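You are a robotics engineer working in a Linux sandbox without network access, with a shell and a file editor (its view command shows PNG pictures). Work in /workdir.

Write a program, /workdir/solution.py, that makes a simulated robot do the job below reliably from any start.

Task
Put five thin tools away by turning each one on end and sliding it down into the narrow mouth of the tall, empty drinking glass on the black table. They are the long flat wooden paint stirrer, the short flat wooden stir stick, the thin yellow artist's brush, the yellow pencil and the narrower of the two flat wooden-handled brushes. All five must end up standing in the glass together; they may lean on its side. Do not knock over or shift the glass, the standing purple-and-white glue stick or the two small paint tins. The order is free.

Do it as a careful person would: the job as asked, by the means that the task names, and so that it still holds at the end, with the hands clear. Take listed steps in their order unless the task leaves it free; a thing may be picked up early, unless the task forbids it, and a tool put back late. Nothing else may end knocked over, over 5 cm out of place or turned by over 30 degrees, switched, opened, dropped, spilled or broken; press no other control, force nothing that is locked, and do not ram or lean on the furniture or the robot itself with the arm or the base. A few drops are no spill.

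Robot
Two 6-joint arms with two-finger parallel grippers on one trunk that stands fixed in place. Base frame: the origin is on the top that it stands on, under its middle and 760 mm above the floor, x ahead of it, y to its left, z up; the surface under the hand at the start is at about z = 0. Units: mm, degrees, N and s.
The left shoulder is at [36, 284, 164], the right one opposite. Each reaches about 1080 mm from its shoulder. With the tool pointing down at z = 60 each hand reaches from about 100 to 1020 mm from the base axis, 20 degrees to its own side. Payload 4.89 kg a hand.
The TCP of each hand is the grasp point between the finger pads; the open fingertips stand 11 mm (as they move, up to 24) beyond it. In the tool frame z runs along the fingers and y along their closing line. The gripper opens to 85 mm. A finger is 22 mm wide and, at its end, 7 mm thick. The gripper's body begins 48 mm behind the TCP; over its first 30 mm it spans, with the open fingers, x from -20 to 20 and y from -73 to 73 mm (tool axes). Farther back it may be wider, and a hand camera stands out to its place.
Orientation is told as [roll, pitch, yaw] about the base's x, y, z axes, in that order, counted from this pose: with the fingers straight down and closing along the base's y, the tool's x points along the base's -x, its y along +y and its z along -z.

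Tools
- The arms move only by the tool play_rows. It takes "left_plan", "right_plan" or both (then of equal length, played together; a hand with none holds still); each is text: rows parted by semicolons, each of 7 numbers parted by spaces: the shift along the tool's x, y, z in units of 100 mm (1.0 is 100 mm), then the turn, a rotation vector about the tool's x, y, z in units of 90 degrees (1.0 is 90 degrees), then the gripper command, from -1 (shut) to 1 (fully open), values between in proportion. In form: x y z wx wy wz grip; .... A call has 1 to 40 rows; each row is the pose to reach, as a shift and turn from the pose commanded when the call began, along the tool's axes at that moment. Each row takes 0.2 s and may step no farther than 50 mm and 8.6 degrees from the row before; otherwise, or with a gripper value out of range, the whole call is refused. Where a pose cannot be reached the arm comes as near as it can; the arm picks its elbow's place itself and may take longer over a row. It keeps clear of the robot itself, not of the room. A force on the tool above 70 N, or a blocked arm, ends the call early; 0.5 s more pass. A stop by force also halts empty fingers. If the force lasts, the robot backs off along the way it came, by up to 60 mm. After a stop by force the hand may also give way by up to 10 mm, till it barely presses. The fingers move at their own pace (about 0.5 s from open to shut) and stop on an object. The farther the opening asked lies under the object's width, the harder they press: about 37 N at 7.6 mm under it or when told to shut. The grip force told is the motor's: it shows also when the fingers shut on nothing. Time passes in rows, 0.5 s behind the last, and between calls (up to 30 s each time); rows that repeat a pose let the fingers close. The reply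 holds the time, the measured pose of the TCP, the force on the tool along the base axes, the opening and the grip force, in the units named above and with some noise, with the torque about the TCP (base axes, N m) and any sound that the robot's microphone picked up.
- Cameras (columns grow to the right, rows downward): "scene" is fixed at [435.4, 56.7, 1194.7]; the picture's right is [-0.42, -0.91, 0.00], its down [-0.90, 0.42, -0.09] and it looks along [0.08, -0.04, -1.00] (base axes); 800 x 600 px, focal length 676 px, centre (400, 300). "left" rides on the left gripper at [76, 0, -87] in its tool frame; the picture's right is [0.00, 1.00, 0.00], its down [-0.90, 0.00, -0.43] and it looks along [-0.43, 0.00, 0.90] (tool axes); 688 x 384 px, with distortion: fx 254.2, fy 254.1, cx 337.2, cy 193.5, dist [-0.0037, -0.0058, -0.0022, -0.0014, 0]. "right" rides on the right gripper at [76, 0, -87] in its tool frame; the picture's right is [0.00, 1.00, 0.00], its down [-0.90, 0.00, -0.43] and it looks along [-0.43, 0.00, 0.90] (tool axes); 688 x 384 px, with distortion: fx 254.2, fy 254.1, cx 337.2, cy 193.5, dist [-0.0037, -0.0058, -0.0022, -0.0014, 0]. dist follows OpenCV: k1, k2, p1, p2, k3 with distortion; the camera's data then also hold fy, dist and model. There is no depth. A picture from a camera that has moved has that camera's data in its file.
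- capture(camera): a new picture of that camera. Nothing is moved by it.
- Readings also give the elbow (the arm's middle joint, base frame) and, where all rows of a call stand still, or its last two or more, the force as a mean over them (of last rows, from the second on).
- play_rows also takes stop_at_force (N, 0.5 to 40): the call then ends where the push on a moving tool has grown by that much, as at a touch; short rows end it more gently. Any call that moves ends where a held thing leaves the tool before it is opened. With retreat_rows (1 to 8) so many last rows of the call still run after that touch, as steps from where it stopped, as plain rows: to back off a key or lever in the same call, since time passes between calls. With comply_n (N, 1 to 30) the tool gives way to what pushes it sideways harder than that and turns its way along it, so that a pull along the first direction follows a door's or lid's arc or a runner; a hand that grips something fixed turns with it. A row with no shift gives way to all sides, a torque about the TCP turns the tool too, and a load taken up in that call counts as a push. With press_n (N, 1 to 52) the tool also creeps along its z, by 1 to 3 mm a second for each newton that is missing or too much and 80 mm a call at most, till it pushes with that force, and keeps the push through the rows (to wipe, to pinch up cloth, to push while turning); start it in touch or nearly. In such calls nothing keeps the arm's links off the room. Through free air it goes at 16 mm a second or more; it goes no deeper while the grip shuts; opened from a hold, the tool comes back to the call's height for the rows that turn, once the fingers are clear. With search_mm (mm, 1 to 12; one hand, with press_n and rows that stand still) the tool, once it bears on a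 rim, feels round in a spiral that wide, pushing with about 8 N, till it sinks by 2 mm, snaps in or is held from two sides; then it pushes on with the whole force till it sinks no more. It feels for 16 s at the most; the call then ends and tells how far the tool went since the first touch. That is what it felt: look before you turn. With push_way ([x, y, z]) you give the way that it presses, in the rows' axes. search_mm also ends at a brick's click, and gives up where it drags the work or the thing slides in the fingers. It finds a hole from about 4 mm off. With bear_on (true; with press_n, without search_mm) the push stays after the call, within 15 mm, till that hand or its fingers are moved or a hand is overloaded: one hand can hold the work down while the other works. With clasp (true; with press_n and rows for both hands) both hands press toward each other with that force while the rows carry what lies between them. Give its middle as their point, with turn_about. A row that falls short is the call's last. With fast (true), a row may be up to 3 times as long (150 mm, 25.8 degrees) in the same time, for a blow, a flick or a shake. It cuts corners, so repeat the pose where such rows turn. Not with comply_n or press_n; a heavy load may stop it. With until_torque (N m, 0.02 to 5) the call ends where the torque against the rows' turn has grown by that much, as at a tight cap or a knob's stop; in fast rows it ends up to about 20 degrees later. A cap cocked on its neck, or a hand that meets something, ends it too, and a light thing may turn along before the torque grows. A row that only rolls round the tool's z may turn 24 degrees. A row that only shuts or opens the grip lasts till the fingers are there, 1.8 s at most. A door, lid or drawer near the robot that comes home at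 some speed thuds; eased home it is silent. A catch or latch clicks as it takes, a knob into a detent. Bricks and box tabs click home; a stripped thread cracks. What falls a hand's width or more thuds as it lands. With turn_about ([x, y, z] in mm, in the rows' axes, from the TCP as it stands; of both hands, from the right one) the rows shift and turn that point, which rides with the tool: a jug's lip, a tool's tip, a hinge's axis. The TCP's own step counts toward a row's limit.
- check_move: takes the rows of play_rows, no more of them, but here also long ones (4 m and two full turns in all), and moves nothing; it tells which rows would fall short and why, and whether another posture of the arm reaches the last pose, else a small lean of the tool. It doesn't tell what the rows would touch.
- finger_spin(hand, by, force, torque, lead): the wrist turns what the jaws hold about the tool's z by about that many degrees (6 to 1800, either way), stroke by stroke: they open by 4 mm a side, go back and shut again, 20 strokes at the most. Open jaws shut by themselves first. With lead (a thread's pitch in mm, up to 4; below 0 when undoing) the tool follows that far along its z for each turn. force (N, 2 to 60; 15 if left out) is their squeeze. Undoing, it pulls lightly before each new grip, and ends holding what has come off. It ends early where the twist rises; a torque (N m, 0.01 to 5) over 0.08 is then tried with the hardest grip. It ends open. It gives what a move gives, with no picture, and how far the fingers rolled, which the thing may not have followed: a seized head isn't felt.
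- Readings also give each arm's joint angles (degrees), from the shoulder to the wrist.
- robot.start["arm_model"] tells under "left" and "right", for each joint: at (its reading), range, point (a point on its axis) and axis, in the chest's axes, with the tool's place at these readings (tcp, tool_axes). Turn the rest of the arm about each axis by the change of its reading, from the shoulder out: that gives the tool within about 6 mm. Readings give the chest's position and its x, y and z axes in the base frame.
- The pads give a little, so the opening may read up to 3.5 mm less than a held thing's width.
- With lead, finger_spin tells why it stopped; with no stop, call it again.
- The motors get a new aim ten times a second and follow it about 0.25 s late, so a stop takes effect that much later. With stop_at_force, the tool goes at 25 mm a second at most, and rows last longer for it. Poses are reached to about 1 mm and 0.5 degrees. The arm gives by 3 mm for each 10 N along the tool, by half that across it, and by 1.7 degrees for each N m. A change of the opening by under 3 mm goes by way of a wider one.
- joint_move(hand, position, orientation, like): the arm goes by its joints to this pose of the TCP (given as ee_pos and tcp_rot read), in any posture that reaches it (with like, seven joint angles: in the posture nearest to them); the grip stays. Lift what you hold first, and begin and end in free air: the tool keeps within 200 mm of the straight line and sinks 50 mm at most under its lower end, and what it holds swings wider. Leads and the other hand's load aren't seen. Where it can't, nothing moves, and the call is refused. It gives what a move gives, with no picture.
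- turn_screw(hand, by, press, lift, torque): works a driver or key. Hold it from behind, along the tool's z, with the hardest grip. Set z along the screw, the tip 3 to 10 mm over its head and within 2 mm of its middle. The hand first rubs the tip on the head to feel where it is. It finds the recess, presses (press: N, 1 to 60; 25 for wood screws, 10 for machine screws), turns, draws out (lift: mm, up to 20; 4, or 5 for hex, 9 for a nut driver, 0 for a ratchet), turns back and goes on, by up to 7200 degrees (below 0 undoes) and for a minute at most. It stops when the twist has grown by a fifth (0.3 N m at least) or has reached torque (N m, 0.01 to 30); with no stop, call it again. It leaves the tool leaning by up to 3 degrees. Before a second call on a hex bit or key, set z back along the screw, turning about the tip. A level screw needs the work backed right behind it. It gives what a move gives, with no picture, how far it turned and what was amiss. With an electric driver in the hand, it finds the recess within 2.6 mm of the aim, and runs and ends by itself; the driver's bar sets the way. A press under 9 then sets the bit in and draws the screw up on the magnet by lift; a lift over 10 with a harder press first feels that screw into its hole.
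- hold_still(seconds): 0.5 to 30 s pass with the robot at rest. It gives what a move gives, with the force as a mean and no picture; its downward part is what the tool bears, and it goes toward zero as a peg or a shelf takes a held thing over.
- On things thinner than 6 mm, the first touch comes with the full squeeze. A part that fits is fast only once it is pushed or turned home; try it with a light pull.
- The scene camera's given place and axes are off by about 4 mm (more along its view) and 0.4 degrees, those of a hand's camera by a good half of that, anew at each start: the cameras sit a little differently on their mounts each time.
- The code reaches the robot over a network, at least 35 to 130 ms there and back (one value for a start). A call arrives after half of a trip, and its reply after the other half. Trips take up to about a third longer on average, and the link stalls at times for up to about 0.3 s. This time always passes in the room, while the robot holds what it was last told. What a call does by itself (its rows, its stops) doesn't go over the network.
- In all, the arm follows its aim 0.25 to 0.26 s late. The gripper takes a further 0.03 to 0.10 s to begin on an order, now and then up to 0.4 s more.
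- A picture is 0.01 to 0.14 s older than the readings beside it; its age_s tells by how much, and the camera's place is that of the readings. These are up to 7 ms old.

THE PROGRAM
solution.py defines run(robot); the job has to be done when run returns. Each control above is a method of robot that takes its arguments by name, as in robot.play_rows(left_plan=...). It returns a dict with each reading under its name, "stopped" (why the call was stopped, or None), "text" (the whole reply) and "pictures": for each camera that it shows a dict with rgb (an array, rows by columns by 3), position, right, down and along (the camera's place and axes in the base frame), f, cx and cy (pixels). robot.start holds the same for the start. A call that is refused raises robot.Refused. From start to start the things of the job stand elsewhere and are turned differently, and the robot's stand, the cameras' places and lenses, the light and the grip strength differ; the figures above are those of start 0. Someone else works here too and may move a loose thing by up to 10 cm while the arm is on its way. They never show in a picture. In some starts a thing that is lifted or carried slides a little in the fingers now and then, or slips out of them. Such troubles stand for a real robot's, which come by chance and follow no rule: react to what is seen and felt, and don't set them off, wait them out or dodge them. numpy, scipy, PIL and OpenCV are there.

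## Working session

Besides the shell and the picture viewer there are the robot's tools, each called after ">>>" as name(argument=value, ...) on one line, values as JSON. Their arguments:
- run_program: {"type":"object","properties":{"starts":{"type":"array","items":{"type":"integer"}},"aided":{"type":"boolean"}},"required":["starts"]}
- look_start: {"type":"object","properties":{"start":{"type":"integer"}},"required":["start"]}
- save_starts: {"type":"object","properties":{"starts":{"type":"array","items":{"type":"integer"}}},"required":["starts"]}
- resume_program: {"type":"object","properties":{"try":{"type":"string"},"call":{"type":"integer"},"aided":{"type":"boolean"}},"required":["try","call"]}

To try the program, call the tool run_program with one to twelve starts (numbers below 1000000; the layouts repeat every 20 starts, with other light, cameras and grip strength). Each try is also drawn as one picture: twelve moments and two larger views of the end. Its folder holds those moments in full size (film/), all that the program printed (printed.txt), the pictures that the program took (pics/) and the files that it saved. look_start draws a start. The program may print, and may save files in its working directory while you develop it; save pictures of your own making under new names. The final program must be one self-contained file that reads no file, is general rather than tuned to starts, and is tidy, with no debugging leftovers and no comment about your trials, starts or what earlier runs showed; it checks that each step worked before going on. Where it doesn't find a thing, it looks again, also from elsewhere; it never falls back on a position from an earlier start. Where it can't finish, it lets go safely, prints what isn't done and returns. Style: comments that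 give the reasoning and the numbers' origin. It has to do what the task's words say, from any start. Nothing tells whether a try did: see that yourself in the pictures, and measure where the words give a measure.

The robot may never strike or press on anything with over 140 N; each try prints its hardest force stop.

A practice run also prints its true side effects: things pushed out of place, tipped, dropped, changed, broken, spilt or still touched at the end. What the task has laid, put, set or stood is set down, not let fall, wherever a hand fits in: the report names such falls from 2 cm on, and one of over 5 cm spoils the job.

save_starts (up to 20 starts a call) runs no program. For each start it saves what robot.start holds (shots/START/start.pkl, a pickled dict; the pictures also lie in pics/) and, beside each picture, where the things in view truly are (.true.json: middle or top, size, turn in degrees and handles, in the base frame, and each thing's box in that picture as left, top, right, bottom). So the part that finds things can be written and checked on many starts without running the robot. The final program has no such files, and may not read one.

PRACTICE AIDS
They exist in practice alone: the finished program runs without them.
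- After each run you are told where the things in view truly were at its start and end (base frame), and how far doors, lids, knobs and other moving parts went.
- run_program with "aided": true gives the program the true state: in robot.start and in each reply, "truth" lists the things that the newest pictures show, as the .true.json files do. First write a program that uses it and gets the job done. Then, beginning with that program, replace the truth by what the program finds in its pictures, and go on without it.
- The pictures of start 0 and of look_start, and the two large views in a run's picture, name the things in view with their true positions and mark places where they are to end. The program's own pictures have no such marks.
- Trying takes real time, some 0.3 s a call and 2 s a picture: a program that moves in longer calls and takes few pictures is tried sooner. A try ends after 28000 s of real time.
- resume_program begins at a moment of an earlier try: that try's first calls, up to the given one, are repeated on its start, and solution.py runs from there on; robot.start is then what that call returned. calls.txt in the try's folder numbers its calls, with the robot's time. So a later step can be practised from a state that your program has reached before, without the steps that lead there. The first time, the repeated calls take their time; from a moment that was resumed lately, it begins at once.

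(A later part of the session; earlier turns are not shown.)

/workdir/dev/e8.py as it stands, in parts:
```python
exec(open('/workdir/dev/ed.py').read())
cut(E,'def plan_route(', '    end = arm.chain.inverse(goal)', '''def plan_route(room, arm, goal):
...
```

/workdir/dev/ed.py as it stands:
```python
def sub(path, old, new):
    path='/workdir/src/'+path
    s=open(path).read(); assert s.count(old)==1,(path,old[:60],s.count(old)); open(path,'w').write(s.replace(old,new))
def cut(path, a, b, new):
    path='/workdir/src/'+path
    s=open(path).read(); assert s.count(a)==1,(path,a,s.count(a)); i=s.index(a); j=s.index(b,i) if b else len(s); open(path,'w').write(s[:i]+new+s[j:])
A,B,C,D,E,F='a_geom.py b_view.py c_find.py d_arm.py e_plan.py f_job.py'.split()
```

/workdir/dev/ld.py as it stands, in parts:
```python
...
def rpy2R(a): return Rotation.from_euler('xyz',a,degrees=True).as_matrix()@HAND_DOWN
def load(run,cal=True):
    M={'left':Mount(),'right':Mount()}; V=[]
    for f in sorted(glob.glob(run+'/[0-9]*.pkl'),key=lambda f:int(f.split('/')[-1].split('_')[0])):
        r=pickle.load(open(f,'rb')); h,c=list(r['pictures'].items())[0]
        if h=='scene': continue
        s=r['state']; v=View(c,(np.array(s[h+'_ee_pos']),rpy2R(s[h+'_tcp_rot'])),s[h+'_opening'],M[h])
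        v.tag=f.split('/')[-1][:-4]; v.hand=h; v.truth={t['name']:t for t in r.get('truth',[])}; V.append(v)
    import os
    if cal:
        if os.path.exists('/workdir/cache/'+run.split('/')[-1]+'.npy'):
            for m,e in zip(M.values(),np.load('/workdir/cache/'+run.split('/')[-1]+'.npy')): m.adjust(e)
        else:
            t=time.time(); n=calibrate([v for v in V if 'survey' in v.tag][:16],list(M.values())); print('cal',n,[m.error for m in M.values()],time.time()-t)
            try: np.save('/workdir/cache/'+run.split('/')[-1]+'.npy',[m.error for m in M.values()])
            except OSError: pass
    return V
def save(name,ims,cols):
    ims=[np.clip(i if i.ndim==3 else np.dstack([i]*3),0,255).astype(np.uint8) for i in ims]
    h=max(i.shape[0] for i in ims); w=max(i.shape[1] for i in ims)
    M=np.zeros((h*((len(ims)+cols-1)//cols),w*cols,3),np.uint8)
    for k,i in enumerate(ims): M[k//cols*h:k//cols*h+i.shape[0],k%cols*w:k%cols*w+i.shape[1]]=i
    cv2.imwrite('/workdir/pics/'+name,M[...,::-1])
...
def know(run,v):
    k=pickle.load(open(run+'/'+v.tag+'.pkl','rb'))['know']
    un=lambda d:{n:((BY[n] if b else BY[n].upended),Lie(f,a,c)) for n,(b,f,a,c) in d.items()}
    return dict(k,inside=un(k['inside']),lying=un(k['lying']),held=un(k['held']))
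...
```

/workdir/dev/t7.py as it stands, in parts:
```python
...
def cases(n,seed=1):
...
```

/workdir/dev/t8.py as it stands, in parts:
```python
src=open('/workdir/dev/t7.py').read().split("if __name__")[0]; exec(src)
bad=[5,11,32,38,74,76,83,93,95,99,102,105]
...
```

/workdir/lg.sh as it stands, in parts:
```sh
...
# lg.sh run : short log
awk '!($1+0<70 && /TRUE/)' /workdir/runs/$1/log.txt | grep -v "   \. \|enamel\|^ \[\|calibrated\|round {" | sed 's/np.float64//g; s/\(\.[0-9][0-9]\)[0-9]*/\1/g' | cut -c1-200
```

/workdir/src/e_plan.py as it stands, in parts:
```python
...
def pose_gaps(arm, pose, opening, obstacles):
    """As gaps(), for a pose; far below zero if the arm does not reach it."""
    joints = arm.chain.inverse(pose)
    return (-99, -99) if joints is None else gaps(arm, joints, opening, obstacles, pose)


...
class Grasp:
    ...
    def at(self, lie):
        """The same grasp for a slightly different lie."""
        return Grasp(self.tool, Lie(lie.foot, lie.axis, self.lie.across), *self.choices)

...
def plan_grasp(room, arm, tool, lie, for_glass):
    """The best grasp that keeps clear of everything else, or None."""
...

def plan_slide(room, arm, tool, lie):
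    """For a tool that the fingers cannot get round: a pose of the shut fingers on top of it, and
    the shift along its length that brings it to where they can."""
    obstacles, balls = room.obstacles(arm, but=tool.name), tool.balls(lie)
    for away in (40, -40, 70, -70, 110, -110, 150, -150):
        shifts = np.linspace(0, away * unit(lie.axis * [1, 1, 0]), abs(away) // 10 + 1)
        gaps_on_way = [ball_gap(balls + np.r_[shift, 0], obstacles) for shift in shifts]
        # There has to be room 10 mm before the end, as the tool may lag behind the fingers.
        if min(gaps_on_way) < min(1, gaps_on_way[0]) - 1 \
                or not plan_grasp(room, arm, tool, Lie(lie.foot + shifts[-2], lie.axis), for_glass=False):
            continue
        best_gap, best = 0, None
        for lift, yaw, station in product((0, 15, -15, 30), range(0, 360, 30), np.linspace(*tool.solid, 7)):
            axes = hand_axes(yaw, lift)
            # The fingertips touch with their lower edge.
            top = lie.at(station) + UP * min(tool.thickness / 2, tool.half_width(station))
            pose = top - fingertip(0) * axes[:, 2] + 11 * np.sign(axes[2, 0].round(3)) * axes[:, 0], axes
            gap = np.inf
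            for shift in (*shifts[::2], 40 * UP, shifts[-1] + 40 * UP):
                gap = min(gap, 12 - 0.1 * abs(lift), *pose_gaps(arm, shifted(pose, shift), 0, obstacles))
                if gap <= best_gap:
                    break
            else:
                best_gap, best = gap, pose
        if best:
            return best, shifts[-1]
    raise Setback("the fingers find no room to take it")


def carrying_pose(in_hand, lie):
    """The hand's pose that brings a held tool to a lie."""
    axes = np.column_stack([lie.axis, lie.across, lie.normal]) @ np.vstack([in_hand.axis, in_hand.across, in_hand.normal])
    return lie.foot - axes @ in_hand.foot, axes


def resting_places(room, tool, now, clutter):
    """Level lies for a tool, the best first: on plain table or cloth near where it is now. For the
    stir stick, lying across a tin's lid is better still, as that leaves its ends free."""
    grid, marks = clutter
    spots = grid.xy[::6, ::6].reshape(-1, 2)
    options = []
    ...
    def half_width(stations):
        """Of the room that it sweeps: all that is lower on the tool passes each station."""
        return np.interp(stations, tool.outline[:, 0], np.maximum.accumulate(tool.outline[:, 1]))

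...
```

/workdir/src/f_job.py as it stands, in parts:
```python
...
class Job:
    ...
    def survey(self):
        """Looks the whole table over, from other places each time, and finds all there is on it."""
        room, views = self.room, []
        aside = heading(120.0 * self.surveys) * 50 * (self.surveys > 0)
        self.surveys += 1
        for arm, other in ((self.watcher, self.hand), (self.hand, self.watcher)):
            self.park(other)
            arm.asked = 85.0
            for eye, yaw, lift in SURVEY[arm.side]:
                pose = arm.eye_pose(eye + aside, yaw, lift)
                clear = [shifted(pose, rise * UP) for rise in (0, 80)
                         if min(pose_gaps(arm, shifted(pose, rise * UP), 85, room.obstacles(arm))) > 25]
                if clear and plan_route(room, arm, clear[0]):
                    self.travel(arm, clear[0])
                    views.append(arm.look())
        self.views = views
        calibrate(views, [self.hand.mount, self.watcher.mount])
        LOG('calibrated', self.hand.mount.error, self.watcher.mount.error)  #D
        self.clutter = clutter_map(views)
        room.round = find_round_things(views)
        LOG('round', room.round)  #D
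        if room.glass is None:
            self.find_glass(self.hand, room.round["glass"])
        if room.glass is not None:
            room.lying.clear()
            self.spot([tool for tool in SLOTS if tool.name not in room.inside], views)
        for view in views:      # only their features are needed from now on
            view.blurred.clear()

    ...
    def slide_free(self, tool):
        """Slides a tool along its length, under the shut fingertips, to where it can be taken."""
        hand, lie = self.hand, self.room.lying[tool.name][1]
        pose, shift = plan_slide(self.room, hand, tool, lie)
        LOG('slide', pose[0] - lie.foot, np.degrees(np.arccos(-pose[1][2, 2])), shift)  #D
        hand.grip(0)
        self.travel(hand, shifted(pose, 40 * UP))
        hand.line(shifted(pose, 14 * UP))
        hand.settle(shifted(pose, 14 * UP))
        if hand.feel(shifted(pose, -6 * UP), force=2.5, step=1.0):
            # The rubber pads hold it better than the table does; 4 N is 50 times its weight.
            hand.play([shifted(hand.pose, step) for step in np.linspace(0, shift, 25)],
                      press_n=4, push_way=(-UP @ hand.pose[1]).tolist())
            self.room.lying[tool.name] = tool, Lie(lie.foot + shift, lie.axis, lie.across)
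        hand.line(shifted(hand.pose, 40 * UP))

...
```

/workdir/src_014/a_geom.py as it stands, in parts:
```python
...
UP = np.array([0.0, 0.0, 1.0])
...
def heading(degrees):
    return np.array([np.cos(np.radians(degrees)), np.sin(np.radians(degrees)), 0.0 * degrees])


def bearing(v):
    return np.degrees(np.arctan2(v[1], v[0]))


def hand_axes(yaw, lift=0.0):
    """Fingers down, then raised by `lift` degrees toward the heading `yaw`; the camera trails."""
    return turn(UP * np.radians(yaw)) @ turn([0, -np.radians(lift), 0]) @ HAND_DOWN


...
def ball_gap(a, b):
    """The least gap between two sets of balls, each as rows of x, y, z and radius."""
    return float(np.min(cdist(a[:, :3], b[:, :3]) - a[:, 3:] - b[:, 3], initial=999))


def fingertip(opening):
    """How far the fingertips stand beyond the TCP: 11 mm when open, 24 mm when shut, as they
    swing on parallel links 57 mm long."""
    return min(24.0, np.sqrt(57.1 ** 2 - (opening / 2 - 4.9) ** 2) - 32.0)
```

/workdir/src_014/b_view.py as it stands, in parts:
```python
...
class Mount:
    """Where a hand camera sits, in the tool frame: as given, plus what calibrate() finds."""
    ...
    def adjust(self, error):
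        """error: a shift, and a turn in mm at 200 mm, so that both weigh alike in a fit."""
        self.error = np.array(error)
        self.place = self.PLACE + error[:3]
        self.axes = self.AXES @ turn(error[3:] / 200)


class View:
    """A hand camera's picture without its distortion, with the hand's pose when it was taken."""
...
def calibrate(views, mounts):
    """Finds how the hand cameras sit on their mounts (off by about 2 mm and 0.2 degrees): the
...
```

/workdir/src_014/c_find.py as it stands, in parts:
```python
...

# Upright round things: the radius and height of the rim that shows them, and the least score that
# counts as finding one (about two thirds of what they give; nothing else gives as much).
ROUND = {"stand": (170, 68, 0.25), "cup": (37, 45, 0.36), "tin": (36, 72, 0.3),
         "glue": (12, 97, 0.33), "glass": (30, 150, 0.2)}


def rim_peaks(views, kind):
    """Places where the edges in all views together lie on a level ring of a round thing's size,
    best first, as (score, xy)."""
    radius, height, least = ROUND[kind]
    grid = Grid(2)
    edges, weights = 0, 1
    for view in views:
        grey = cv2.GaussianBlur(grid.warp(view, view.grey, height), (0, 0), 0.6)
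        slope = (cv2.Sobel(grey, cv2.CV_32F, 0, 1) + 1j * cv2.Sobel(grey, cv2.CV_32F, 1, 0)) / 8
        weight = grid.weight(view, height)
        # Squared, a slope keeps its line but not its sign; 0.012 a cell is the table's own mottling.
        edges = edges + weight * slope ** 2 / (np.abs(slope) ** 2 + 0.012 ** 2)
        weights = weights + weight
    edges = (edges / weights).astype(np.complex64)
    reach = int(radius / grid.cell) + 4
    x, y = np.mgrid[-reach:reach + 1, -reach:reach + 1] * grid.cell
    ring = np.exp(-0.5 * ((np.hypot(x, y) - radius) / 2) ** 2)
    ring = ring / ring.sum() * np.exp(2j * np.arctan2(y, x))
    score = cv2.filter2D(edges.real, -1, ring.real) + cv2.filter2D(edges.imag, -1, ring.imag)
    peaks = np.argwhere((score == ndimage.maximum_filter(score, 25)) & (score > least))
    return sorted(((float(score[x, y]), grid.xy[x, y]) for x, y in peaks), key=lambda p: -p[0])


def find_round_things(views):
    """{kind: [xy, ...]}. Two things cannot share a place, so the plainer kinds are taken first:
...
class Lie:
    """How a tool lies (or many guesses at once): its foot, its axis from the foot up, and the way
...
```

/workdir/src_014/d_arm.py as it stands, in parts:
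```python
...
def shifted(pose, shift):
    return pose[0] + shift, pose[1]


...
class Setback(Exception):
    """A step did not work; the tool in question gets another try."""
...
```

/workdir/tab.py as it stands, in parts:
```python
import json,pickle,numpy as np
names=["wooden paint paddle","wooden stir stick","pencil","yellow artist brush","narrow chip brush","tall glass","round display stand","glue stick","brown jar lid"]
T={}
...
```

```bash
cd /workdir && for r in runs/015_*; do echo $r; grep -h " round {\|calibrated" $r/log.txt | head -2 | sed 's/array//g' | cut -c1-330; done; cat > dev/t13.py <<'E'
exec(open('/workdir/dev/ld.py').read())
LOG=lambda *a:0
for run in sys.argv[1:]:
    V=load(run,cal=False); S=[v for v in V if 'survey' in v.tag][:13]
    for m,e in zip((S[-1].mount,S[0].mount),know(run,[v for v in V if 'find_glass' in v.tag][0])['mounts']): m.adjust(e)
    print(run)
    for kind in ROUND:
        r,h,l=ROUND[kind]; ROUND[kind]=(r,h,0.12)
        print('  ',kind,[(round(s,2),tuple(xy.astype(int).tolist())) for s,xy in rim_peaks(S,kind)[:5]]); ROUND[kind]=(r,h,l)
E
python3 dev/t13.py runs/015_start116 runs/015_start119
```

```text
runs/015_start101
  74.5 calibrated [ 2.91  1.15 -1.31  0.37 -0.38 -0.68] [-3.47  1.86  1.43  0.88 -0.37  0.26]
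  74.5 round {'stand': [([ 608., -168.])], 'cup': [([586., 372.]), ([686., 400.]), ([586., 470.]), ([686., 522.]), ([588., 568.])], 'tin': [([830.,  50.]), ([500., 230.])], 'glue': [([976., 176.])], 'glass': [([530., 428.]), ([584.,  88.]), ([528., 498.]), ([ 406., -466.]), ([532., 282.])]}
runs/015_start103
  73.7 calibrated [ 2.26 -1.95 -0.97  0.37  0.47  0.16] [-1.27  0.07 -0.19  0.15  0.39  0.36]
  73.7 round {'stand': [([ 606., -212.])], 'cup': [([586., 320.]), ([686., 352.]), ([586., 420.]), ([586., 520.]), ([686., 470.])], 'tin': [([830.,   0.]), ([500., 180.])], 'glue': [([826., 134.])], 'glass': [([600., 174.]), ([530., 390.]), ([528., 460.])]}
runs/015_start104
  72.9 calibrated [-1.71 -1.42 -3.73  0.05  0.65 -0.04] [-1.21  0.17 -0.53  0.17  0.13  0.05]
  72.9 round {'stand': [([ 606., -164.])], 'cup': [([586., 370.]), ([686., 400.]), ([586., 470.]), ([686., 520.]), ([586., 566.])], 'tin': [([830.,  50.]), ([500., 230.])], 'glue': [([1064.,  248.])], 'glass': [([580., 120.]), ([532., 426.]), ([530., 496.]), ([ 406., -468.])]}
runs/015_start108
  74.8 calibrated [ 0.89  0.81 -4.1   0.3  -0.18 -0.88] [ 4.48 -1.31 -2.01 -1.01 -1.03 -0.03]
  74.8 round {'stand': [([ 558., -166.])], 'cup': [([636., 402.]), ([536., 372.]), ([636., 522.]), ([536., 472.]), ([538., 568.])], 'tin': [([780.,  50.]), ([450., 230.])], 'glue': [([826., 254.])], 'glass': [([560., 232.]), ([502., 282.]), ([ 372., -470.])]}
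runs/015_start116
  73.5 calibrated [ 0.39 -0.27  3.4  -0.09  0.58 -0.42] [-1.12  0.55  2.96  0.5   0.52 -0.33]
  73.5 round {'stand': [([ 606., -164.])], 'cup': [([586., 370.]), ([686., 400.]), ([586., 470.]), ([688., 520.]), ([588., 568.])], 'tin': [([500., 230.])], 'glue': [([1068.,  232.])], 'glass': [([530., 426.]), ([586., 114.]), ([528., 496.]), ([ 404., -466.])]}
runs/015_start119
  74.7 calibrated [-0.26 -0.41 -2.19 -0.12  0.37  0.01] [-3.09 -0.72  3.34  0.85 -0.17 -0.55]
  74.7 round {'stand': [([ 606., -164.])], 'cup': [([586., 370.]), ([686., 400.]), ([586., 470.]), ([686., 520.]), ([588., 568.])], 'tin': [([500., 230.]), ([828.,  50.])], 'glue': [([914., -14.])], 'glass': [([532., 426.]), ([602.,  80.]), ([530., 496.]), ([ 406., -466.]), ([534., 282.])]}
runs/015_start116
   stand [(0.41, (606, -164)), (0.13, (608, -472))]
   cup [(0.61, (586, 370)), (0.58, (686, 400)), (0.56, (586, 470)), (0.48, (688, 520)), (0.46, (588, 568))]
   tin [(0.33, (500, 230)), (0.3, (830, 50)), (0.29, (682, 506)), (0.28, (572, 550)), (0.28, (572, 440))]
   glue [(0.34, (1068, 232)), (0.24, (494, 324)), (0.22, (688, -274)), (0.21, (690, -388)), (0.2, (416, 506))]
   glass [(0.41, (530, 426)), (0.38, (586, 114)), (0.36, (528, 496)), (0.34, (528, 356)), (0.33, (604, 496))]
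runs/015_start119
   stand [(0.41, (606, -164)), (0.13, (400, -336))]
   cup [(0.62, (586, 370)), (0.6, (686, 400)), (0.57, (586, 470)), (0.5, (686, 520)), (0.46, (588, 568))]
   tin [(0.34, (500, 230)), (0.3, (828, 50)), (0.29, (682, 506)), (0.29, (572, 550)), (0.26, (574, 440))]
   glue [(0.56, (914, -14)), (0.23, (494, 324)), (0.22, (690, -274)), (0.21, (688, -386)), (0.2, (514, 398))]
   glass [(0.42, (532, 426)), (0.41, (602, 80)), (0.35, (530, 496)), (0.33, (530, 358)), (0.32, (604, 498))]
```

```bash
cd /workdir && cat > dev/t14.py <<'E'
exec(open('/workdir/dev/ld.py').read())
import json,os
LOG=lambda *a:0
def truth(n):
    d={}
    for f in glob.glob(f'/workdir/shots/{n%20}/pics/*.true.json'):
        j=json.load(open(f)); j=j if isinstance(j,list) else j.get('things',j)
        for t in j:
            if 'centre' in t: d.setdefault(t['name'],set()).add(tuple(t['centre'][:2]))
    return d
out={}
for run in sorted(glob.glob('runs/0*')):
    fs=glob.glob(run+'/*survey.pkl')
    if len(fs)<13 or run[5:8] in ('002','003','004','005','008','009','010'): continue
    M={'left':Mount(),'right':Mount()}; S=[]; T={}
    for f in sorted(fs,key=lambda f:int(f.split('/')[-1].split('_')[0]))[:13]:
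        r=pickle.load(open(f,'rb')); h,c=list(r['pictures'].items())[0]; s=r['state']
        S.append(View(c,(np.array(s[h+'_ee_pos']),rpy2R(s[h+'_tcp_rot'])),s[h+'_opening'],M[h]))
        for t in r.get('truth',[]):
            if 'centre' in t: T.setdefault(t['name'],set()).add(tuple(t['centre'][:2]))
    calibrate(S,list(M.values())); np.save('cache/'+run.split('/')[-1]+'.npy',[m.error for m in M.values()])
    found=find_round_things(S); row={}
    for kind,key in (('tin',' tin'),('glue','glue stick')):
        true=[p for k,v in T.items() if key in k for p in v]
        r,h,l=ROUND[kind]; ROUND[kind]=(r,h,0.12); P=rim_peaks(S,kind); ROUND[kind]=(r,h,l)
        before=list(ROUND)[:list(ROUND).index(kind)]
        P=[(s,xy) for s,xy in P if all(np.linalg.norm(xy-o)>r+ROUND[k][0]-6 for k in before for o in found[k])]
        ok=[round(s,2) for s,xy in P if any(np.linalg.norm(xy-p)<8 for p in true)]
        no=[(round(s,2),xy.astype(int).tolist()) for s,xy in P if not any(np.linalg.norm(xy-p)<50 for p in true)][:1]
        row[kind]=(ok,no)
    cups=[round(s,2) for s,_ in rim_peaks(S,'cup')]; st=[round(s,2) for s,_ in rim_peaks(S,'stand')]
    print(run[5:],row,cups[-3:],len(found['cup']),st,flush=True)
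E
timeout 570 python3 dev/t14.py
```

```text
006_start1 {'tin': ([0.36, 0.35], [(0.18, [452, 284])]), 'glue': ([0.49], [(0.23, [496, 324])])} [0.54, 0.5, 0.47] 5 [0.41]
006_start2 {'tin': ([0.36, 0.33], [(0.18, [402, 274])]), 'glue': ([0.45], [(0.25, [448, 324])])} [0.52, 0.52, 0.41] 5 [0.4]
006_start3 {'tin': ([0.34, 0.31], [(0.18, [452, 234])]), 'glue': ([0.52], [(0.22, [724, -376])])} [0.6, 0.56, 0.54] 5 [0.37]
006_start4 {'tin': ([0.33, 0.31], [(0.19, [548, 174])]), 'glue': ([0.43], [(0.23, [494, 324])])} [0.55, 0.49, 0.46] 5 [0.42]
006_start5 {'tin': ([0.38, 0.32], [(0.14, [400, 326])]), 'glue': ([0.47], [(0.23, [448, 370])])} [0.54, 0.51, 0.42] 4 [0.43]
006_start6 {'tin': ([0.35, 0.32], [(0.19, [548, 128])]), 'glue': ([0.56], [(0.21, [726, -376])])} [0.59, 0.56, 0.54] 5 [0.36]
007_start10 {'tin': ([0.36, 0.33], [(0.17, [452, 274])]), 'glue': ([0.4], [(0.22, [494, 324])])} [0.57, 0.48, 0.46] 5 [0.4]
007_start11 {'tin': ([0.36, 0.34], [(0.18, [548, 174])]), 'glue': ([0.5], [(0.23, [494, 324])])} [0.58, 0.5, 0.45] 5 [0.41]
007_start12 {'tin': ([0.34, 0.32], [(0.18, [452, 232])]), 'glue': ([0.51], [(0.21, [520, 294])])} [0.59, 0.55, 0.54] 5 [0.37]
007_start13 {'tin': ([0.35, 0.34], [(0.17, [452, 274])]), 'glue': ([0.52], [(0.24, [494, 324])])} [0.56, 0.48, 0.45] 5 [0.4]
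007_start14 {'tin': ([0.39, 0.33], [(0.19, [402, 274])]), 'glue': ([0.5], [(0.24, [448, 324])])} [0.54, 0.52, 0.4] 5 [0.41]
007_start15 {'tin': ([0.34, 0.32], [(0.19, [452, 234])]), 'glue': ([0.32], [(0.21, [724, -376])])} [0.59, 0.55, 0.53] 5 [0.36]
007_start16 {'tin': ([0.36, 0.34], [(0.17, [548, 170])]), 'glue': ([0.36], [(0.22, [494, 324])])} [0.56, 0.49, 0.45] 5 [0.41]
007_start17 {'tin': ([0.34, 0.32], [(0.19, [452, 234])]), 'glue': ([0.48], [(0.21, [520, 294])])} [0.59, 0.56, 0.55] 5 [0.37]
007_start5 {'tin': ([0.37, 0.33], [(0.19, [522, 592])]), 'glue': ([0.5], [(0.23, [448, 370])])} [0.53, 0.51, 0.43] 4 [0.42]
007_start7 {'tin': ([0.35, 0.33], [(0.15, [452, 276])]), 'glue': ([0.53], [(0.24, [494, 324])])} [0.56, 0.48, 0.45] 5 [0.41]
007_start8 {'tin': ([0.35, 0.31], [(0.2, [402, 272])]), 'glue': ([0.45], [(0.24, [448, 324])])} [0.52, 0.5, 0.41] 5 [0.41]
007_start9 {'tin': ([0.35, 0.33], [(0.17, [452, 284])]), 'glue': ([0.45], [(0.24, [494, 324])])} [0.56, 0.49, 0.45] 5 [0.41]
012_start11 {'tin': ([0.36, 0.34], [(0.18, [548, 174])]), 'glue': ([0.48], [(0.22, [494, 324])])} [0.58, 0.49, 0.46] 5 [0.41]
012_start12 {'tin': ([0.34, 0.32], [(0.19, [452, 232])]), 'glue': ([0.52], [(0.2, [418, 466])])} [0.59, 0.55, 0.55] 5 [0.37]
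012_start13 {'tin': ([0.35, 0.34], [(0.17, [548, 174])]), 'glue': ([0.53], [(0.22, [494, 324])])} [0.57, 0.49, 0.47] 5 [0.41]
012_start14 {'tin': ([0.39, 0.34], [(0.19, [402, 274])]), 'glue': ([0.5], [(0.25, [448, 324])])} [0.52, 0.52, 0.4] 5 [0.4]
012_start15 {'tin': ([0.34, 0.32], [(0.19, [452, 234])]), 'glue': ([0.31], [(0.2, [724, -376])])} [0.6, 0.55, 0.53] 5 [0.35]
012_start7 {'tin': ([0.33, 0.33], [(0.15, [452, 284])]), 'glue': ([0.51], [(0.25, [496, 326])])} [0.56, 0.49, 0.44] 5 [0.41]
013_start0 {'tin': ([0.35, 0.34], [(0.19, [548, 174])]), 'glue': ([0.42], [(0.22, [494, 324])])} [0.57, 0.49, 0.46] 5 [0.42]
013_start14 {'tin': ([0.39, 0.34], [(0.18, [402, 272])]), 'glue': ([0.5], [(0.24, [448, 324])])} [0.53, 0.52, 0.4] 5 [0.4]
013_start18 {'tin': ([0.33, 0.32], [(0.18, [452, 234])]), 'glue': ([0.61], [(0.21, [728, -378])])} [0.58, 0.55, 0.53] 5 [0.37]
013_start19 {'tin': ([0.34, 0.34], [(0.15, [452, 284])]), 'glue': ([0.61], [(0.24, [496, 326])])} [0.56, 0.49, 0.46] 5 [0.4]
013_start2 {'tin': ([0.35, 0.34], [(0.17, [402, 274])]), 'glue': ([0.47], [(0.25, [448, 324])])} [0.52, 0.52, 0.39] 5 [0.4]
013_start7 {'tin': ([0.35, 0.34], [(0.16, [452, 274])]), 'glue': ([0.52], [(0.24, [494, 324])])} [0.56, 0.48, 0.46] 5 [0.41]
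014_start1 {'tin': ([0.35, 0.34], [(0.18, [452, 274])]), 'glue': ([0.5], [(0.23, [494, 324])])} [0.56, 0.5, 0.46] 5 [0.41]
014_start18 {'tin': ([0.32, 0.32], [(0.19, [452, 234])]), 'glue': ([0.56], [(0.21, [726, -378])])} [0.58, 0.55, 0.53] 5 [0.37]
014_start19 {'tin': ([0.35, 0.34], [(0.17, [452, 274])]), 'glue': ([0.58], [(0.22, [494, 324])])} [0.57, 0.49, 0.47] 5 [0.4]
014_start2 {'tin': ([0.35, 0.33], [(0.18, [402, 274])]), 'glue': ([0.46], [(0.25, [448, 324])])} [0.53, 0.52, 0.4] 5 [0.4]
014_start7 {'tin': ([0.36, 0.35], [(0.16, [452, 284])]), 'glue': ([0.5], [(0.23, [494, 324])])} [0.56, 0.48, 0.46] 5 [0.42]
015_start101 {'tin': ([0.34, 0.34], [(0.16, [452, 276])]), 'glue': ([0.48], [(0.25, [494, 324])])} [0.58, 0.48, 0.45] 5 [0.4]
015_start103 {'tin': ([0.33, 0.32], [(0.18, [452, 234])]), 'glue': ([0.54], [(0.22, [726, -376])])} [0.59, 0.54, 0.53] 5 [0.36]
015_start104 {'tin': ([0.37, 0.34], [(0.18, [548, 174])]), 'glue': ([0.43], [(0.23, [496, 324])])} [0.58, 0.46, 0.46] 5 [0.41]
015_start108 {'tin': ([0.33, 0.32], [(0.17, [400, 276])]), 'glue': ([0.45], [(0.24, [448, 324])])} [0.53, 0.52, 0.41] 5 [0.4]
015_start116 {'tin': ([0.33, 0.3], [(0.21, [548, 170])]), 'glue': ([0.34], [(0.24, [494, 324])])} [0.56, 0.48, 0.46] 5 [0.41]
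015_start119 {'tin': ([0.34, 0.3], [(0.17, [548, 172])]), 'glue': ([0.56], [(0.23, [494, 324])])} [0.57, 0.5, 0.46] 5 [0.41]
```

```bash
cd /workdir && for r in runs/00[5-9]* runs/01*; do awk -v r=$r '/INJECT/{inj=1} /=====/{tool=$3" "$4} / shut /{t0=$1} /   \. /{last=$0} /slipped out|SETBACK.*slip/{ if(!inj) print r, tool, "dt", $1-t0, substr(last,8,130); inj=0}' $r/log.txt; done | cut -c6-220; echo; awk '/=====/{on=($0~/pencil/)} on' runs/015_start108/log.txt | grep -v "enamel\|^ \[\|calibrated\|round {" | sed 's/np.float64//g; s/np.int64//g; s/\(\.[0-9][0-9]\)[0-9]*/\1/g' | cut -c1-230 | grep -B8 -A3 "SETBACK"
```

```text
012_start13 pencil  dt 3.5    . 179 l swing<travel<hover<stand_in_glass 40 [787.1, 289.5, 133.9] [-2.2, 14.6, 114.9] 0.0 [-0.5, 0.4, 1.5] stopped in row 7 (l
014_start1 stir stick dt 1.2    . 230 l _faulty<line<take 2 [729.9, 139.6, 52.3] [0.2, 20.7, 73.7] 0.1 [-0.9, -0.4, 0.0] stopped in row 2 (left hand): the held
014_start19 stir stick dt 1.1    . 74 l _faulty<line<take 2 [791.5, 139.2, 49.1] [-0.1, 28.1, 77.3] 0.2 [-0.3, -0.9, -0.1] stopped in row 2 (left hand): the hel
015_start108 pencil  dt 1    . 320 l _faulty<_faulty4<line<take 2 [645.1, 82.8, 51.6] [0.1, 14.1, -101.6] 0.0 [0.0, -0.6, 0.4] 
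015_start119 stir stick dt 2.8    . 112 l _faulty<_faulty4<line<take 3 [746.0, 97.4, 75.1] [0.0, 39.9, 79.2] 0.3 [-0.8, 0.3, 0.2] stopped in row 3 (left hand): t

 738.8    . 316 l _faulty<_faulty4<line<close_on<take 2 [646.6, 82.4, 37.8] [-0.4, 14.2, -101.4] 20.0 [0.8, -0.5, 0.0] 
 739.8    . 317 l _faulty<_faulty4<line<settle<close_on<take 2 [646.8, 82.5, 37.9] [0.1, 14.1, -101.6] 20.0 [-0.4, -0.7, 0.1] 
 743.4    . 318 l _faulty<_faulty4<feel<close_on<take 16 [645.4, 81.6, 26.1] [0.1, 14.1, -101.6] 20.0 [-0.5, 0.5, 0.3] stopped in row 15 (left hand): the force on the tool changed by as much as was asked; the commanded pose now l
 743.4 down [ 0.72 -1.14 -0.35] [-0.5  0.5  0.3]
 744.8    . 319 l _faulty<_faulty4<grip<close_on<take 3 [645.5, 81.6, 26.2] [0.1, 14.1, -101.6] 7.7 [0.6, -0.1, 0.1] 
 744.8 shut 7.7 7.76 [ 0.6 -0.1  0.1]
 745.8    . 320 l _faulty<_faulty4<line<take 2 [645.1, 82.8, 51.6] [0.1, 14.1, -101.6] 0.0 [0.0, -0.6, 0.4] 
 745.8       TRUE pencil [659.0, 152.0, 4.0] 78.0 0 [0.0, 8.0]
 745.8 SETBACK it slipped out of the fingers
 746.8    . 321 l _faulty<_faulty4<line<recover 4 [645.1, 82.6, 58.3] [0.1, 14.1, -101.6] 0.0 [0.5, 0.0, -0.2] stopped in row 2 (left hand): the held thing left the tool; the commanded pose is now the measured one
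 746.8 SETBACK the left arm was stopped on its way
 748.2    . 322 l _faulty<_faulty4<line<recover 4 [645.7, 82.7, 118.4] [0.1, 14.1, -101.6] 0.0 [0.4, -0.2, -0.8] 
 755.0    . 323 l _faulty<_faulty4<swing<travel<look_at<look_round<search<recover 26 [573.6, 81.7, 232.7] [-0.2, -12.2, 0.0] 85.3 [0.6, 0.4, -0.1] 
 757.8    . 325 l _faulty<_faulty4<swing<travel<look_at<look_round<search<recover 9 [648.8, 33.3, 238.7] [12.6, 7.5, 1.5] 85.3 [0.2, -0.5, 0.7] 
```

```bash
cd /workdir && grep -c "" runs/00[5-9]*/printed.txt | head -3; grep -l "held thing left" runs/00[3-9]*/log.txt runs/01*/log.txt 2>/dev/null | while read f; do awk -v r=$f '/INJECT/{inj=1} /=====/{tool=$3" "$4; inj=0} / shut /{t0=$1} /held thing|the held|the hel/{ if(!inj) print r, tool, "dt", $1-t0, substr($0,8,110)}' $f; done | cut -c6-200; echo; for r in runs/01[2-5]*; do grep -h "in hand" $r/log.txt | sed 's/np.float64//g' | awk '{print}' | grep -oE "\] \[[^]]*\] mid" ; done | tr -d '[]mid' | awk '{a=($1<0?-$1:$1); b=($3<0?-$3:$3); if (a>4||b>8) print}' | head -40; for r in runs/01[2-5]*; do grep -h "in hand" $r/log.txt; done | wc -l
```

```text
runs/005_start0/printed.txt:1
runs/005_start1/printed.txt:7
runs/006_start1/printed.txt:1
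007_start13/log.txt stir stick dt 14.3    . 58 r swing<travel<look_at<watch<measure_hold<stand_in_glass 24 [546.1, -219.8, 359.9] [0.3, -19.7, 42.5] 
007_start15/log.txt stir stick dt 10.4    . 49 l swing<travel<stand_in_glass 35 [597.9, 45.8, 332.2] [0.0, -57.9, -30.2] 0.1 [0.2, 0.2, -0.1] stopped
007_start15/log.txt pencil  dt 6.7    . 203 l swing<travel<stand_in_glass 27 [764.7, 116.0, 306.9] [-14.4, -46.1, -7.2] 0.0 [0.0, -0.4, 0.3] stop
007_start15/log.txt paint stirrer dt 7.9    . 284 l swing<travel<stand_in_glass 33 [565.8, 131.6, 387.2] [-25.1, -44.6, 4.1] 0.1 [0.5, 0.6, 1.2] stoppe
007_start5/log.txt pencil  dt 85    . 163 l grip<take 3 [847.8, 182.3, 33.3] [0.0, 14.0, 10.4] 0.0 [-0.4, 0.1, 0.7] stopped in row 3 (left hand
010_start13/log.txt  dt 79.7    . 57 l  5 [720.9, 110.2, 31.5] [0.1, 14.1, -89.8] 0.0 [0.0, 0.9, -0.7] stopped in row 5 (left hand): the he
011_start13/log.txt  dt 159.8    . 129 l  5 [718.7, 170.3, 27.9] [-0.1, 0.2, -88.6] 0.0 [-0.5, 0.5, -0.3] stopped in row 4 (left hand): the 
011_start13/log.txt  dt 200    . 164 l  5 [719.5, 171.3, 27.9] [-0.1, -0.1, -88.0] 0.2 [0.7, 0.2, 0.8] stopped in row 5 (left hand): the h
011_start13/log.txt  dt 238.7    . 198 l  3 [720.4, 159.0, 35.7] [-0.1, 21.0, -89.4] 0.0 [0.2, 0.9, -0.3] stopped in row 3 (left hand): the 
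011_start33/log.txt  dt 172.1    . 133 l  5 [721.0, 170.8, 29.7] [0.0, 0.2, -88.0] 0.0 [-0.2, -0.5, 0.6] stopped in row 5 (left hand): the h
011_start33/log.txt  dt 210.2    . 164 l  5 [719.8, 171.0, 30.1] [0.0, -0.1, -88.1] 0.0 [0.2, 0.5, 0.3] stopped in row 5 (left hand): the he
012_start13/log.txt pencil  dt 3.5    . 179 l swing<travel<hover<stand_in_glass 40 [787.1, 289.5, 133.9] [-2.2, 14.6, 114.9] 0.0 [-0.5, 0.4, 1.5]
014_start1/log.txt stir stick dt 1.2    . 230 l _faulty<line<take 2 [729.9, 139.6, 52.3] [0.2, 20.7, 73.7] 0.1 [-0.9, -0.4, 0.0] stopped in row 2 (
014_start19/log.txt stir stick dt 1.1    . 74 l _faulty<line<take 2 [791.5, 139.2, 49.1] [-0.1, 28.1, 77.3] 0.2 [-0.3, -0.9, -0.1] stopped in row 2 
014_start2/log.txt pencil  dt 6.1    . 291 l _faulty<swing<travel<hover<stand_in_glass 17 [694.3, 169.3, 300.6] [-21.1, -41.7, -0.4] 0.0 [-0.2, 
015_start108/log.txt pencil  dt 2    . 321 l _faulty<_faulty4<line<recover 4 [645.1, 82.6, 58.3] [0.1, 14.1, -101.6] 0.0 [0.5, 0.0, -0.2] stoppe
015_start119/log.txt stir stick dt 2.8    . 112 l _faulty<_faulty4<line<take 3 [746.0, 97.4, 75.1] [0.0, 39.9, 79.2] 0.3 [-0.8, 0.3, 0.2] stopped in 

 -0.96  0.63 -9.11 -0.63  0.17  0.9  
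  -3.02   0.24 -16.61  -2.31   0.35   2.17 
 -6.42 -0.04  5.63 -6.27 -0.89 -1.51 
  -2.84  -0.07 -14.01  -2.47  -0.19  -0.39 
 -0.66  0.   -8.58 -0.3  -1.67  2.43 
 -7.15  0.11 -3.9  -6.87  0.64  6.59 
  -0.34   0.08 -18.04   0.11   0.02  -3.04 
103
```

```bash
cd /workdir && cat dev/t7.py dev/fake.py | head -90; cat > dev/t15.py <<'E'
exec(open('/workdir/dev/ld.py').read())
run='runs/015_start119'
V=load(run,cal=False)
ex=[v for v in V if 'examine' in v.tag and 'narrow brush' in know(run,v)['lying'] and know(run,v)['lying']['narrow brush'][1].at(90)[2]<15]
run2='runs/015_start101'
V2=load(run2,cal=False)
ex2=[v for v in V2 if 'examine' in v.tag and "artist's brush" in know(run2,v)['lying'] and know(run2,v)['lying']["artist's brush"][1].at(90)[2]>80]
save('a.png',[v.rgb for v in ex[:2]+ex2[:2]],2)
E
python3 dev/t15.py
```

```text
exec(open('/workdir/dev/ld.py').read())
import os,collections
LOG=lambda *a:None
class T: pass
def cases(n,seed=1):
    rng=np.random.default_rng(seed)
    runs=[r for r in sorted(glob.glob('/workdir/runs/00[67]_start*')+glob.glob('/workdir/runs/012_*')) if glob.glob(r+'/[0-9]*_measure_hold.pkl')]
    while n:
        run=runs[rng.integers(len(runs))]; fs=sorted(glob.glob(run+'/[0-9]*_measure_hold.pkl'))[::2]
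        v=T(); v.tag=fs[rng.integers(len(fs))].split('/')[-1][:-4]
        job=world(run,v); room=job.room; tool=BY[job.hand.held[0].name]; job.hand.held=None
        job.watcher.pose=(PARKED['right'],HAND_DOWN); job.watcher.joints=job.watcher.chain.inverse(job.watcher.pose)
        job.hand.pose=(PARKED['left'],HAND_DOWN); job.hand.joints=job.hand.chain.inverse(job.hand.pose); job.hand.opening=85
        ob=room.obstacles(job.hand)
        for _ in range(200):
            mid=np.r_[room.glass+rng.normal(0,90,2),tool.thickness/2]; a=heading(rng.uniform(0,360))
            lie=Lie(mid-a*tool.length/2,a)
            solid=[(xy,ROUND[k][0]) for k in ('stand','cup','tin','glue') for xy in room.round[k]]+[(room.glass,28)]
            P=lie.at(np.linspace(0,tool.length,40))[:,:2]
            if all(np.linalg.norm(P-xy,axis=1).min()>r+tool.outline[:,1].max() for xy,r in solid) and ball_gap(tool.balls(lie),ob)>0: break
        room.lying[tool.name]=tool,lie; n-=1
        yield run,job,tool,lie
if __name__=='__main__':
    C=collections.Counter(); t0=time.time()
    for i,(run,job,tool,lie) in enumerate(cases(int(sys.argv[1]))):
        try: r="glass" if plan_grasp(job.room,job.hand,tool,lie,True) else "relay" if plan_grasp(job.room,job.hand,tool,lie,False) else (plan_slide(job.room,job.hand,tool,lie),"slide")[1]
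        except Setback: r='none'; print(i,run[-2:],tool.name,(lie.at(tool.length/2)[:2]-job.room.glass).round(),round(bearing(lie.axis)),job.room.glass.round(),flush=True)
        C[tool.name,r]+=1
    print(sorted(C.items()),time.time()-t0)
# perfect kinematic robot for checking plans offline
class KinRobot:
    class Refused(Exception): pass
    def __init__(s,n):
        s.start=pickle.load(open(f'/workdir/shots/{n%20}/start.pkl','rb')); s.st={k:v for k,v in s.start.items() if k!='pictures'}
        s.ch={h:Chain(s.start,h) for h in('left','right')}; s.truth=[]
    def play_rows(s,left_plan=None,right_plan=None,**k):
        h,plan=('left',left_plan) if left_plan else ('right',right_plan)
        r=np.array(plan.split(';')[-1].split(),float); p,R=read_pose(s.st,h)
        p,R=p+R@r[:3]*100,R@turn(r[3:6]*np.pi/2)
        j=s.ch[h].inverse((p,R)); assert j is not None,(p,R)
        s.st=dict(s.st); s.st[h+'_ee_pos']=list(p.round(1)); s.st[h+'_tcp_rot']=list(Rotation.from_matrix(R@HAND_DOWN).as_euler('xyz',degrees=True).round(2))
        s.st[h+'_joint angles']=list(np.insert(np.degrees(j),2,0)); s.st[h+'_opening']=(r[6]+1)*42.5; s.st['stopped']=None; s.st['truth']=s.truth
        return s.st
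    def capture(s,camera): return dict(pictures={camera:s.start['pictures'][camera]},truth=s.truth)
```

View /workdir/pics/a.png

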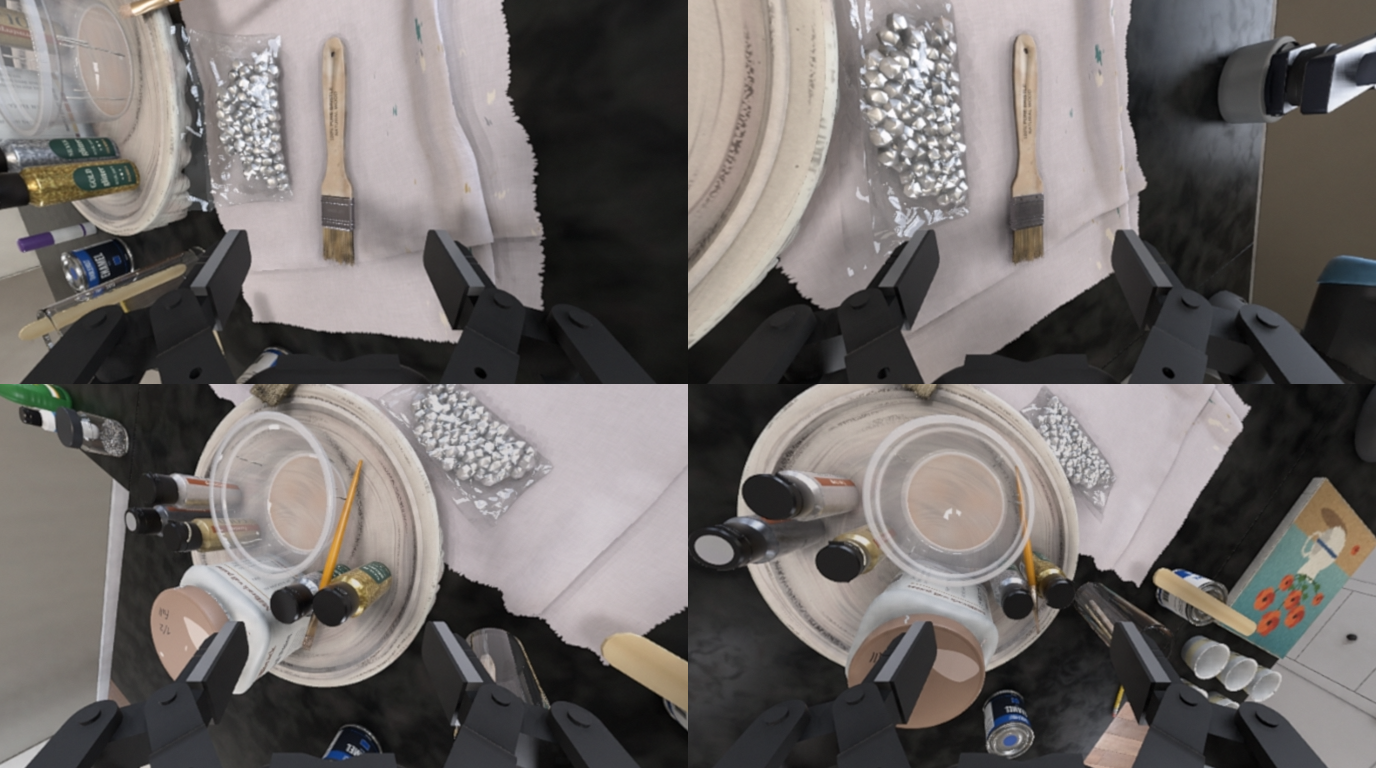

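```bash
cd /workdir && cat > dev/e9.py <<'E'
exec(open('/workdir/dev/ed.py').read())
cut(C,'# Upright round things:','def rim_peaks','''# Upright round things: the radius and height of the rim that shows them, and the least score that
# counts as finding one, midway between what they give at worst and what anything else gives.
ROUND = {"stand": (170, 68, 0.25), "cup": (37, 45, 0.34), "tin": (36, 72, 0.25),
         "glue": (12, 97, 0.28), "glass": (30, 150, 0.2)}
# How many of them the table is known to hold.
EXPECTED = {"stand": 1, "tin": 2, "glue": 1}


''')
sub(F,'''        room.round = find_round_things(views)
''','''        for kind, places in find_round_things(views).items():
            # What an earlier survey saw and this one does not may merely be hidden.
            room.round[kind] = places + [old for old in room.round[kind]
                                         if all(np.linalg.norm(old - xy) > 20 for xy in places)]
''')
sub(F,'''            if room.glass is None:
                self.survey()
        if''','''            if room.glass is None or any(len(room.round[kind]) < count for kind, count in EXPECTED.items()):
                self.survey()
        if''')
cut(E,'def plan_slide(','def carrying_pose','''def plan_slide(room, arm, tool, lie):
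    """For a tool that the fingers cannot get round: a pose of the shut fingers on top of it, and
    the level shift that brings it to where they can."""
    obstacles, balls = room.obstacles(arm, but=tool.name), tool.balls(lie)

    def least_gap(pose, shifts):
        least = np.inf
        for shift in shifts:
            least = min(least, *pose_gaps(arm, shifted(pose, shift), 0, obstacles))
            if least <= 0:
                break
        return least

    presses = []
    for lift, yaw, station in product((0, 15, -15, 30, -30), range(0, 360, 30), np.linspace(*tool.solid, 7)):
        axes = hand_axes(yaw, lift)
        # The fingertips touch with their lower edge.
        top = lie.at(station) + UP * min(tool.thickness / 2, tool.half_width(station))
        pose = top - fingertip(0) * axes[:, 2] + 11 * np.sign(axes[2, 0].round(3)) * axes[:, 0], axes
        presses.append((min(12 - 0.1 * abs(lift), least_gap(pose, [0 * UP, 40 * UP])), pose))
    presses = sorted((press for press in presses if press[0] > 0), key=lambda press: -press[0])

    # A round tool would roll out from under the fingers if it were slid sideways.
    swerves = (0, 180) + (30, -30, 150, -150, 60, -60, 120, -120, 90, -90) * tool.flat
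    for away, swerve in product((40, 70, 110, 150, 200), swerves):
        shifts = np.linspace(0, away * heading(bearing(lie.axis) + swerve), away // 10 + 1)
        gaps_on_way = [ball_gap(balls[::3] + np.r_[shift, 0], obstacles) for shift in shifts]
        if min(gaps_on_way) < min(1, gaps_on_way[0]) - 1:
            continue
        best_gap, best = 0, None
        for gap, pose in presses:
            if gap > best_gap:
                gap = min(gap, least_gap(pose, [shifts[-1] + 40 * UP, *shifts[::-2]]))
            if gap > best_gap:
                best_gap, best = gap, pose
        # There has to be room 10 mm before the end, as the tool may lag behind the fingers.
        if best and plan_grasp(room, arm, tool, Lie(lie.foot + shifts[-2], lie.axis), for_glass=False):
            return best, shifts[-1]
    raise Setback("the fingers find no room to take it")


''')
sub(F,'"""Slides a tool along its length, under the shut fingertips, to where it can be taken."""','"""Slides a tool, under the shut fingertips, to where it can be taken."""')
E
python3 dev/e9.py && sed -i 's/rng.normal(0,90,2)/rng.normal(0,65,2)/; s#/workdir/runs/012_\*#/workdir/runs/01[25]_*#' dev/t7.py && timeout 570 python3 dev/t7.py 200
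```

```text
5 15 pencil [-109.   54.] 103 [582.  56.]
18 12 stir stick [-91.  -2.] 132 [597. 106.]
37 19 stir stick [-63.  49.] -88 [603.  81.]
60 01 narrow brush [ 54. -51.] -6 [583.  87.]
65 14 pencil [-47. -17.] -81 [559. 118.]
90 t1 stir stick [ 12. -63.] 178 [584.  87.]
114 16 pencil [-42. 107.] 72 [591. 114.]
116 12 stir stick [-16. -65.] -62 [597. 106.]
128 17 artist's brush [ 30. -79.] 178 [581.  70.]
143 t1 artist's brush [-63.  11.] -61 [584.  87.]
144 t4 pencil [ 19. -84.] 164 [581. 120.]
146 11 narrow brush [ 38. -69.] -20 [580. 120.]
150 15 pencil [ 91. -83.] -23 [582.  56.]
193 t1 artist's brush [-42. -15.] -34 [584.  87.]
[(("artist's brush", 'glass'), 25), (("artist's brush", 'none'), 3), (("artist's brush", 'relay'), 16), (("artist's brush", 'slide'), 4), (('narrow brush', 'glass'), 16), (('narrow brush', 'none'), 2), (('narrow brush', 'relay'), 20), (('narrow brush', 'slide'), 4), (('paint stirrer', 'glass'), 33), (('paint stirrer', 'relay'), 7), (('paint stirrer', 'slide'), 1), (('pencil', 'glass'), 27), (('pencil', 'none'), 5), (('pencil', 'relay'), 2), (('pencil', 'slide'), 2), (('stir stick', 'none'), 4), (('stir stick', 'relay'), 24), (('stir stick', 'slide'), 5)] 250.50593638420105
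```

```bash
cd /workdir && sed -i 's/product((0, 15, -15, 30, -30), range(0, 360, 30)/product((0, 15, -15, 30, -30, 45, -45), range(0, 360, 20)/' src/e_plan.py && cat > dev/t16.py <<'E'
src=open('/workdir/dev/t7.py').read().split("if __name__")[0]
exec(src)
want={5,18,37,60,65,90,114,116,128,143,144,146,150,193}
ims=[]
for i,(run,job,tool,lie) in enumerate(cases(200)):
    if i not in want: continue
    t=time.time()
    try: r=plan_slide(job.room,job.hand,tool,lie); r=(r[1].round(),round(np.degrees(np.arccos(-r[0][1][2,2]))))
    except Setback: r=None
    print(i,tool.name,r,round(time.time()-t,1),flush=True)
    if r is None:
        im=np.full((440,440,3),255,np.uint8); g=job.room.glass
        ob=job.room.obstacles(job.hand,but=tool.name); ob=ob[np.argsort(ob[:,2])]
        for b in ob:
            c=int(np.clip(220-b[2],0,255)); cv2.circle(im,(int(220-(b[1]-g[1])),int(220-(b[0]-g[0]))),int(max(b[3],1)),(c,c,255),-1)
        for b in tool.balls(lie): cv2.circle(im,(int(220-(b[1]-g[1])),int(220-(b[0]-g[0]))),int(max(b[3],1)),(255,0,0),-1)
        cv2.putText(im,str(i),(5,20),0,0.7,(0,0,0),2); ims.append(im)
save('a.png',ims,4)
E
timeout 570 python3 dev/t16.py
```

```text
5 pencil (array([ 15., -68.,   0.]), 45) 13.4
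18 stir stick None 2.1
37 stir stick None 2.1
60 narrow brush None 10.6
65 pencil None 1.6
90 stir stick None 5.5
114 pencil None 8.6
116 stir stick None 4.5
128 artist's brush (array([-70.,   3.,   0.]), 0) 23.2
143 artist's brush None 2.4
144 pencil None 5.6
146 narrow brush None 13.1
150 pencil None 8.5
193 artist's brush (array([-91.,  62.,   0.]), 45) 6.1
```

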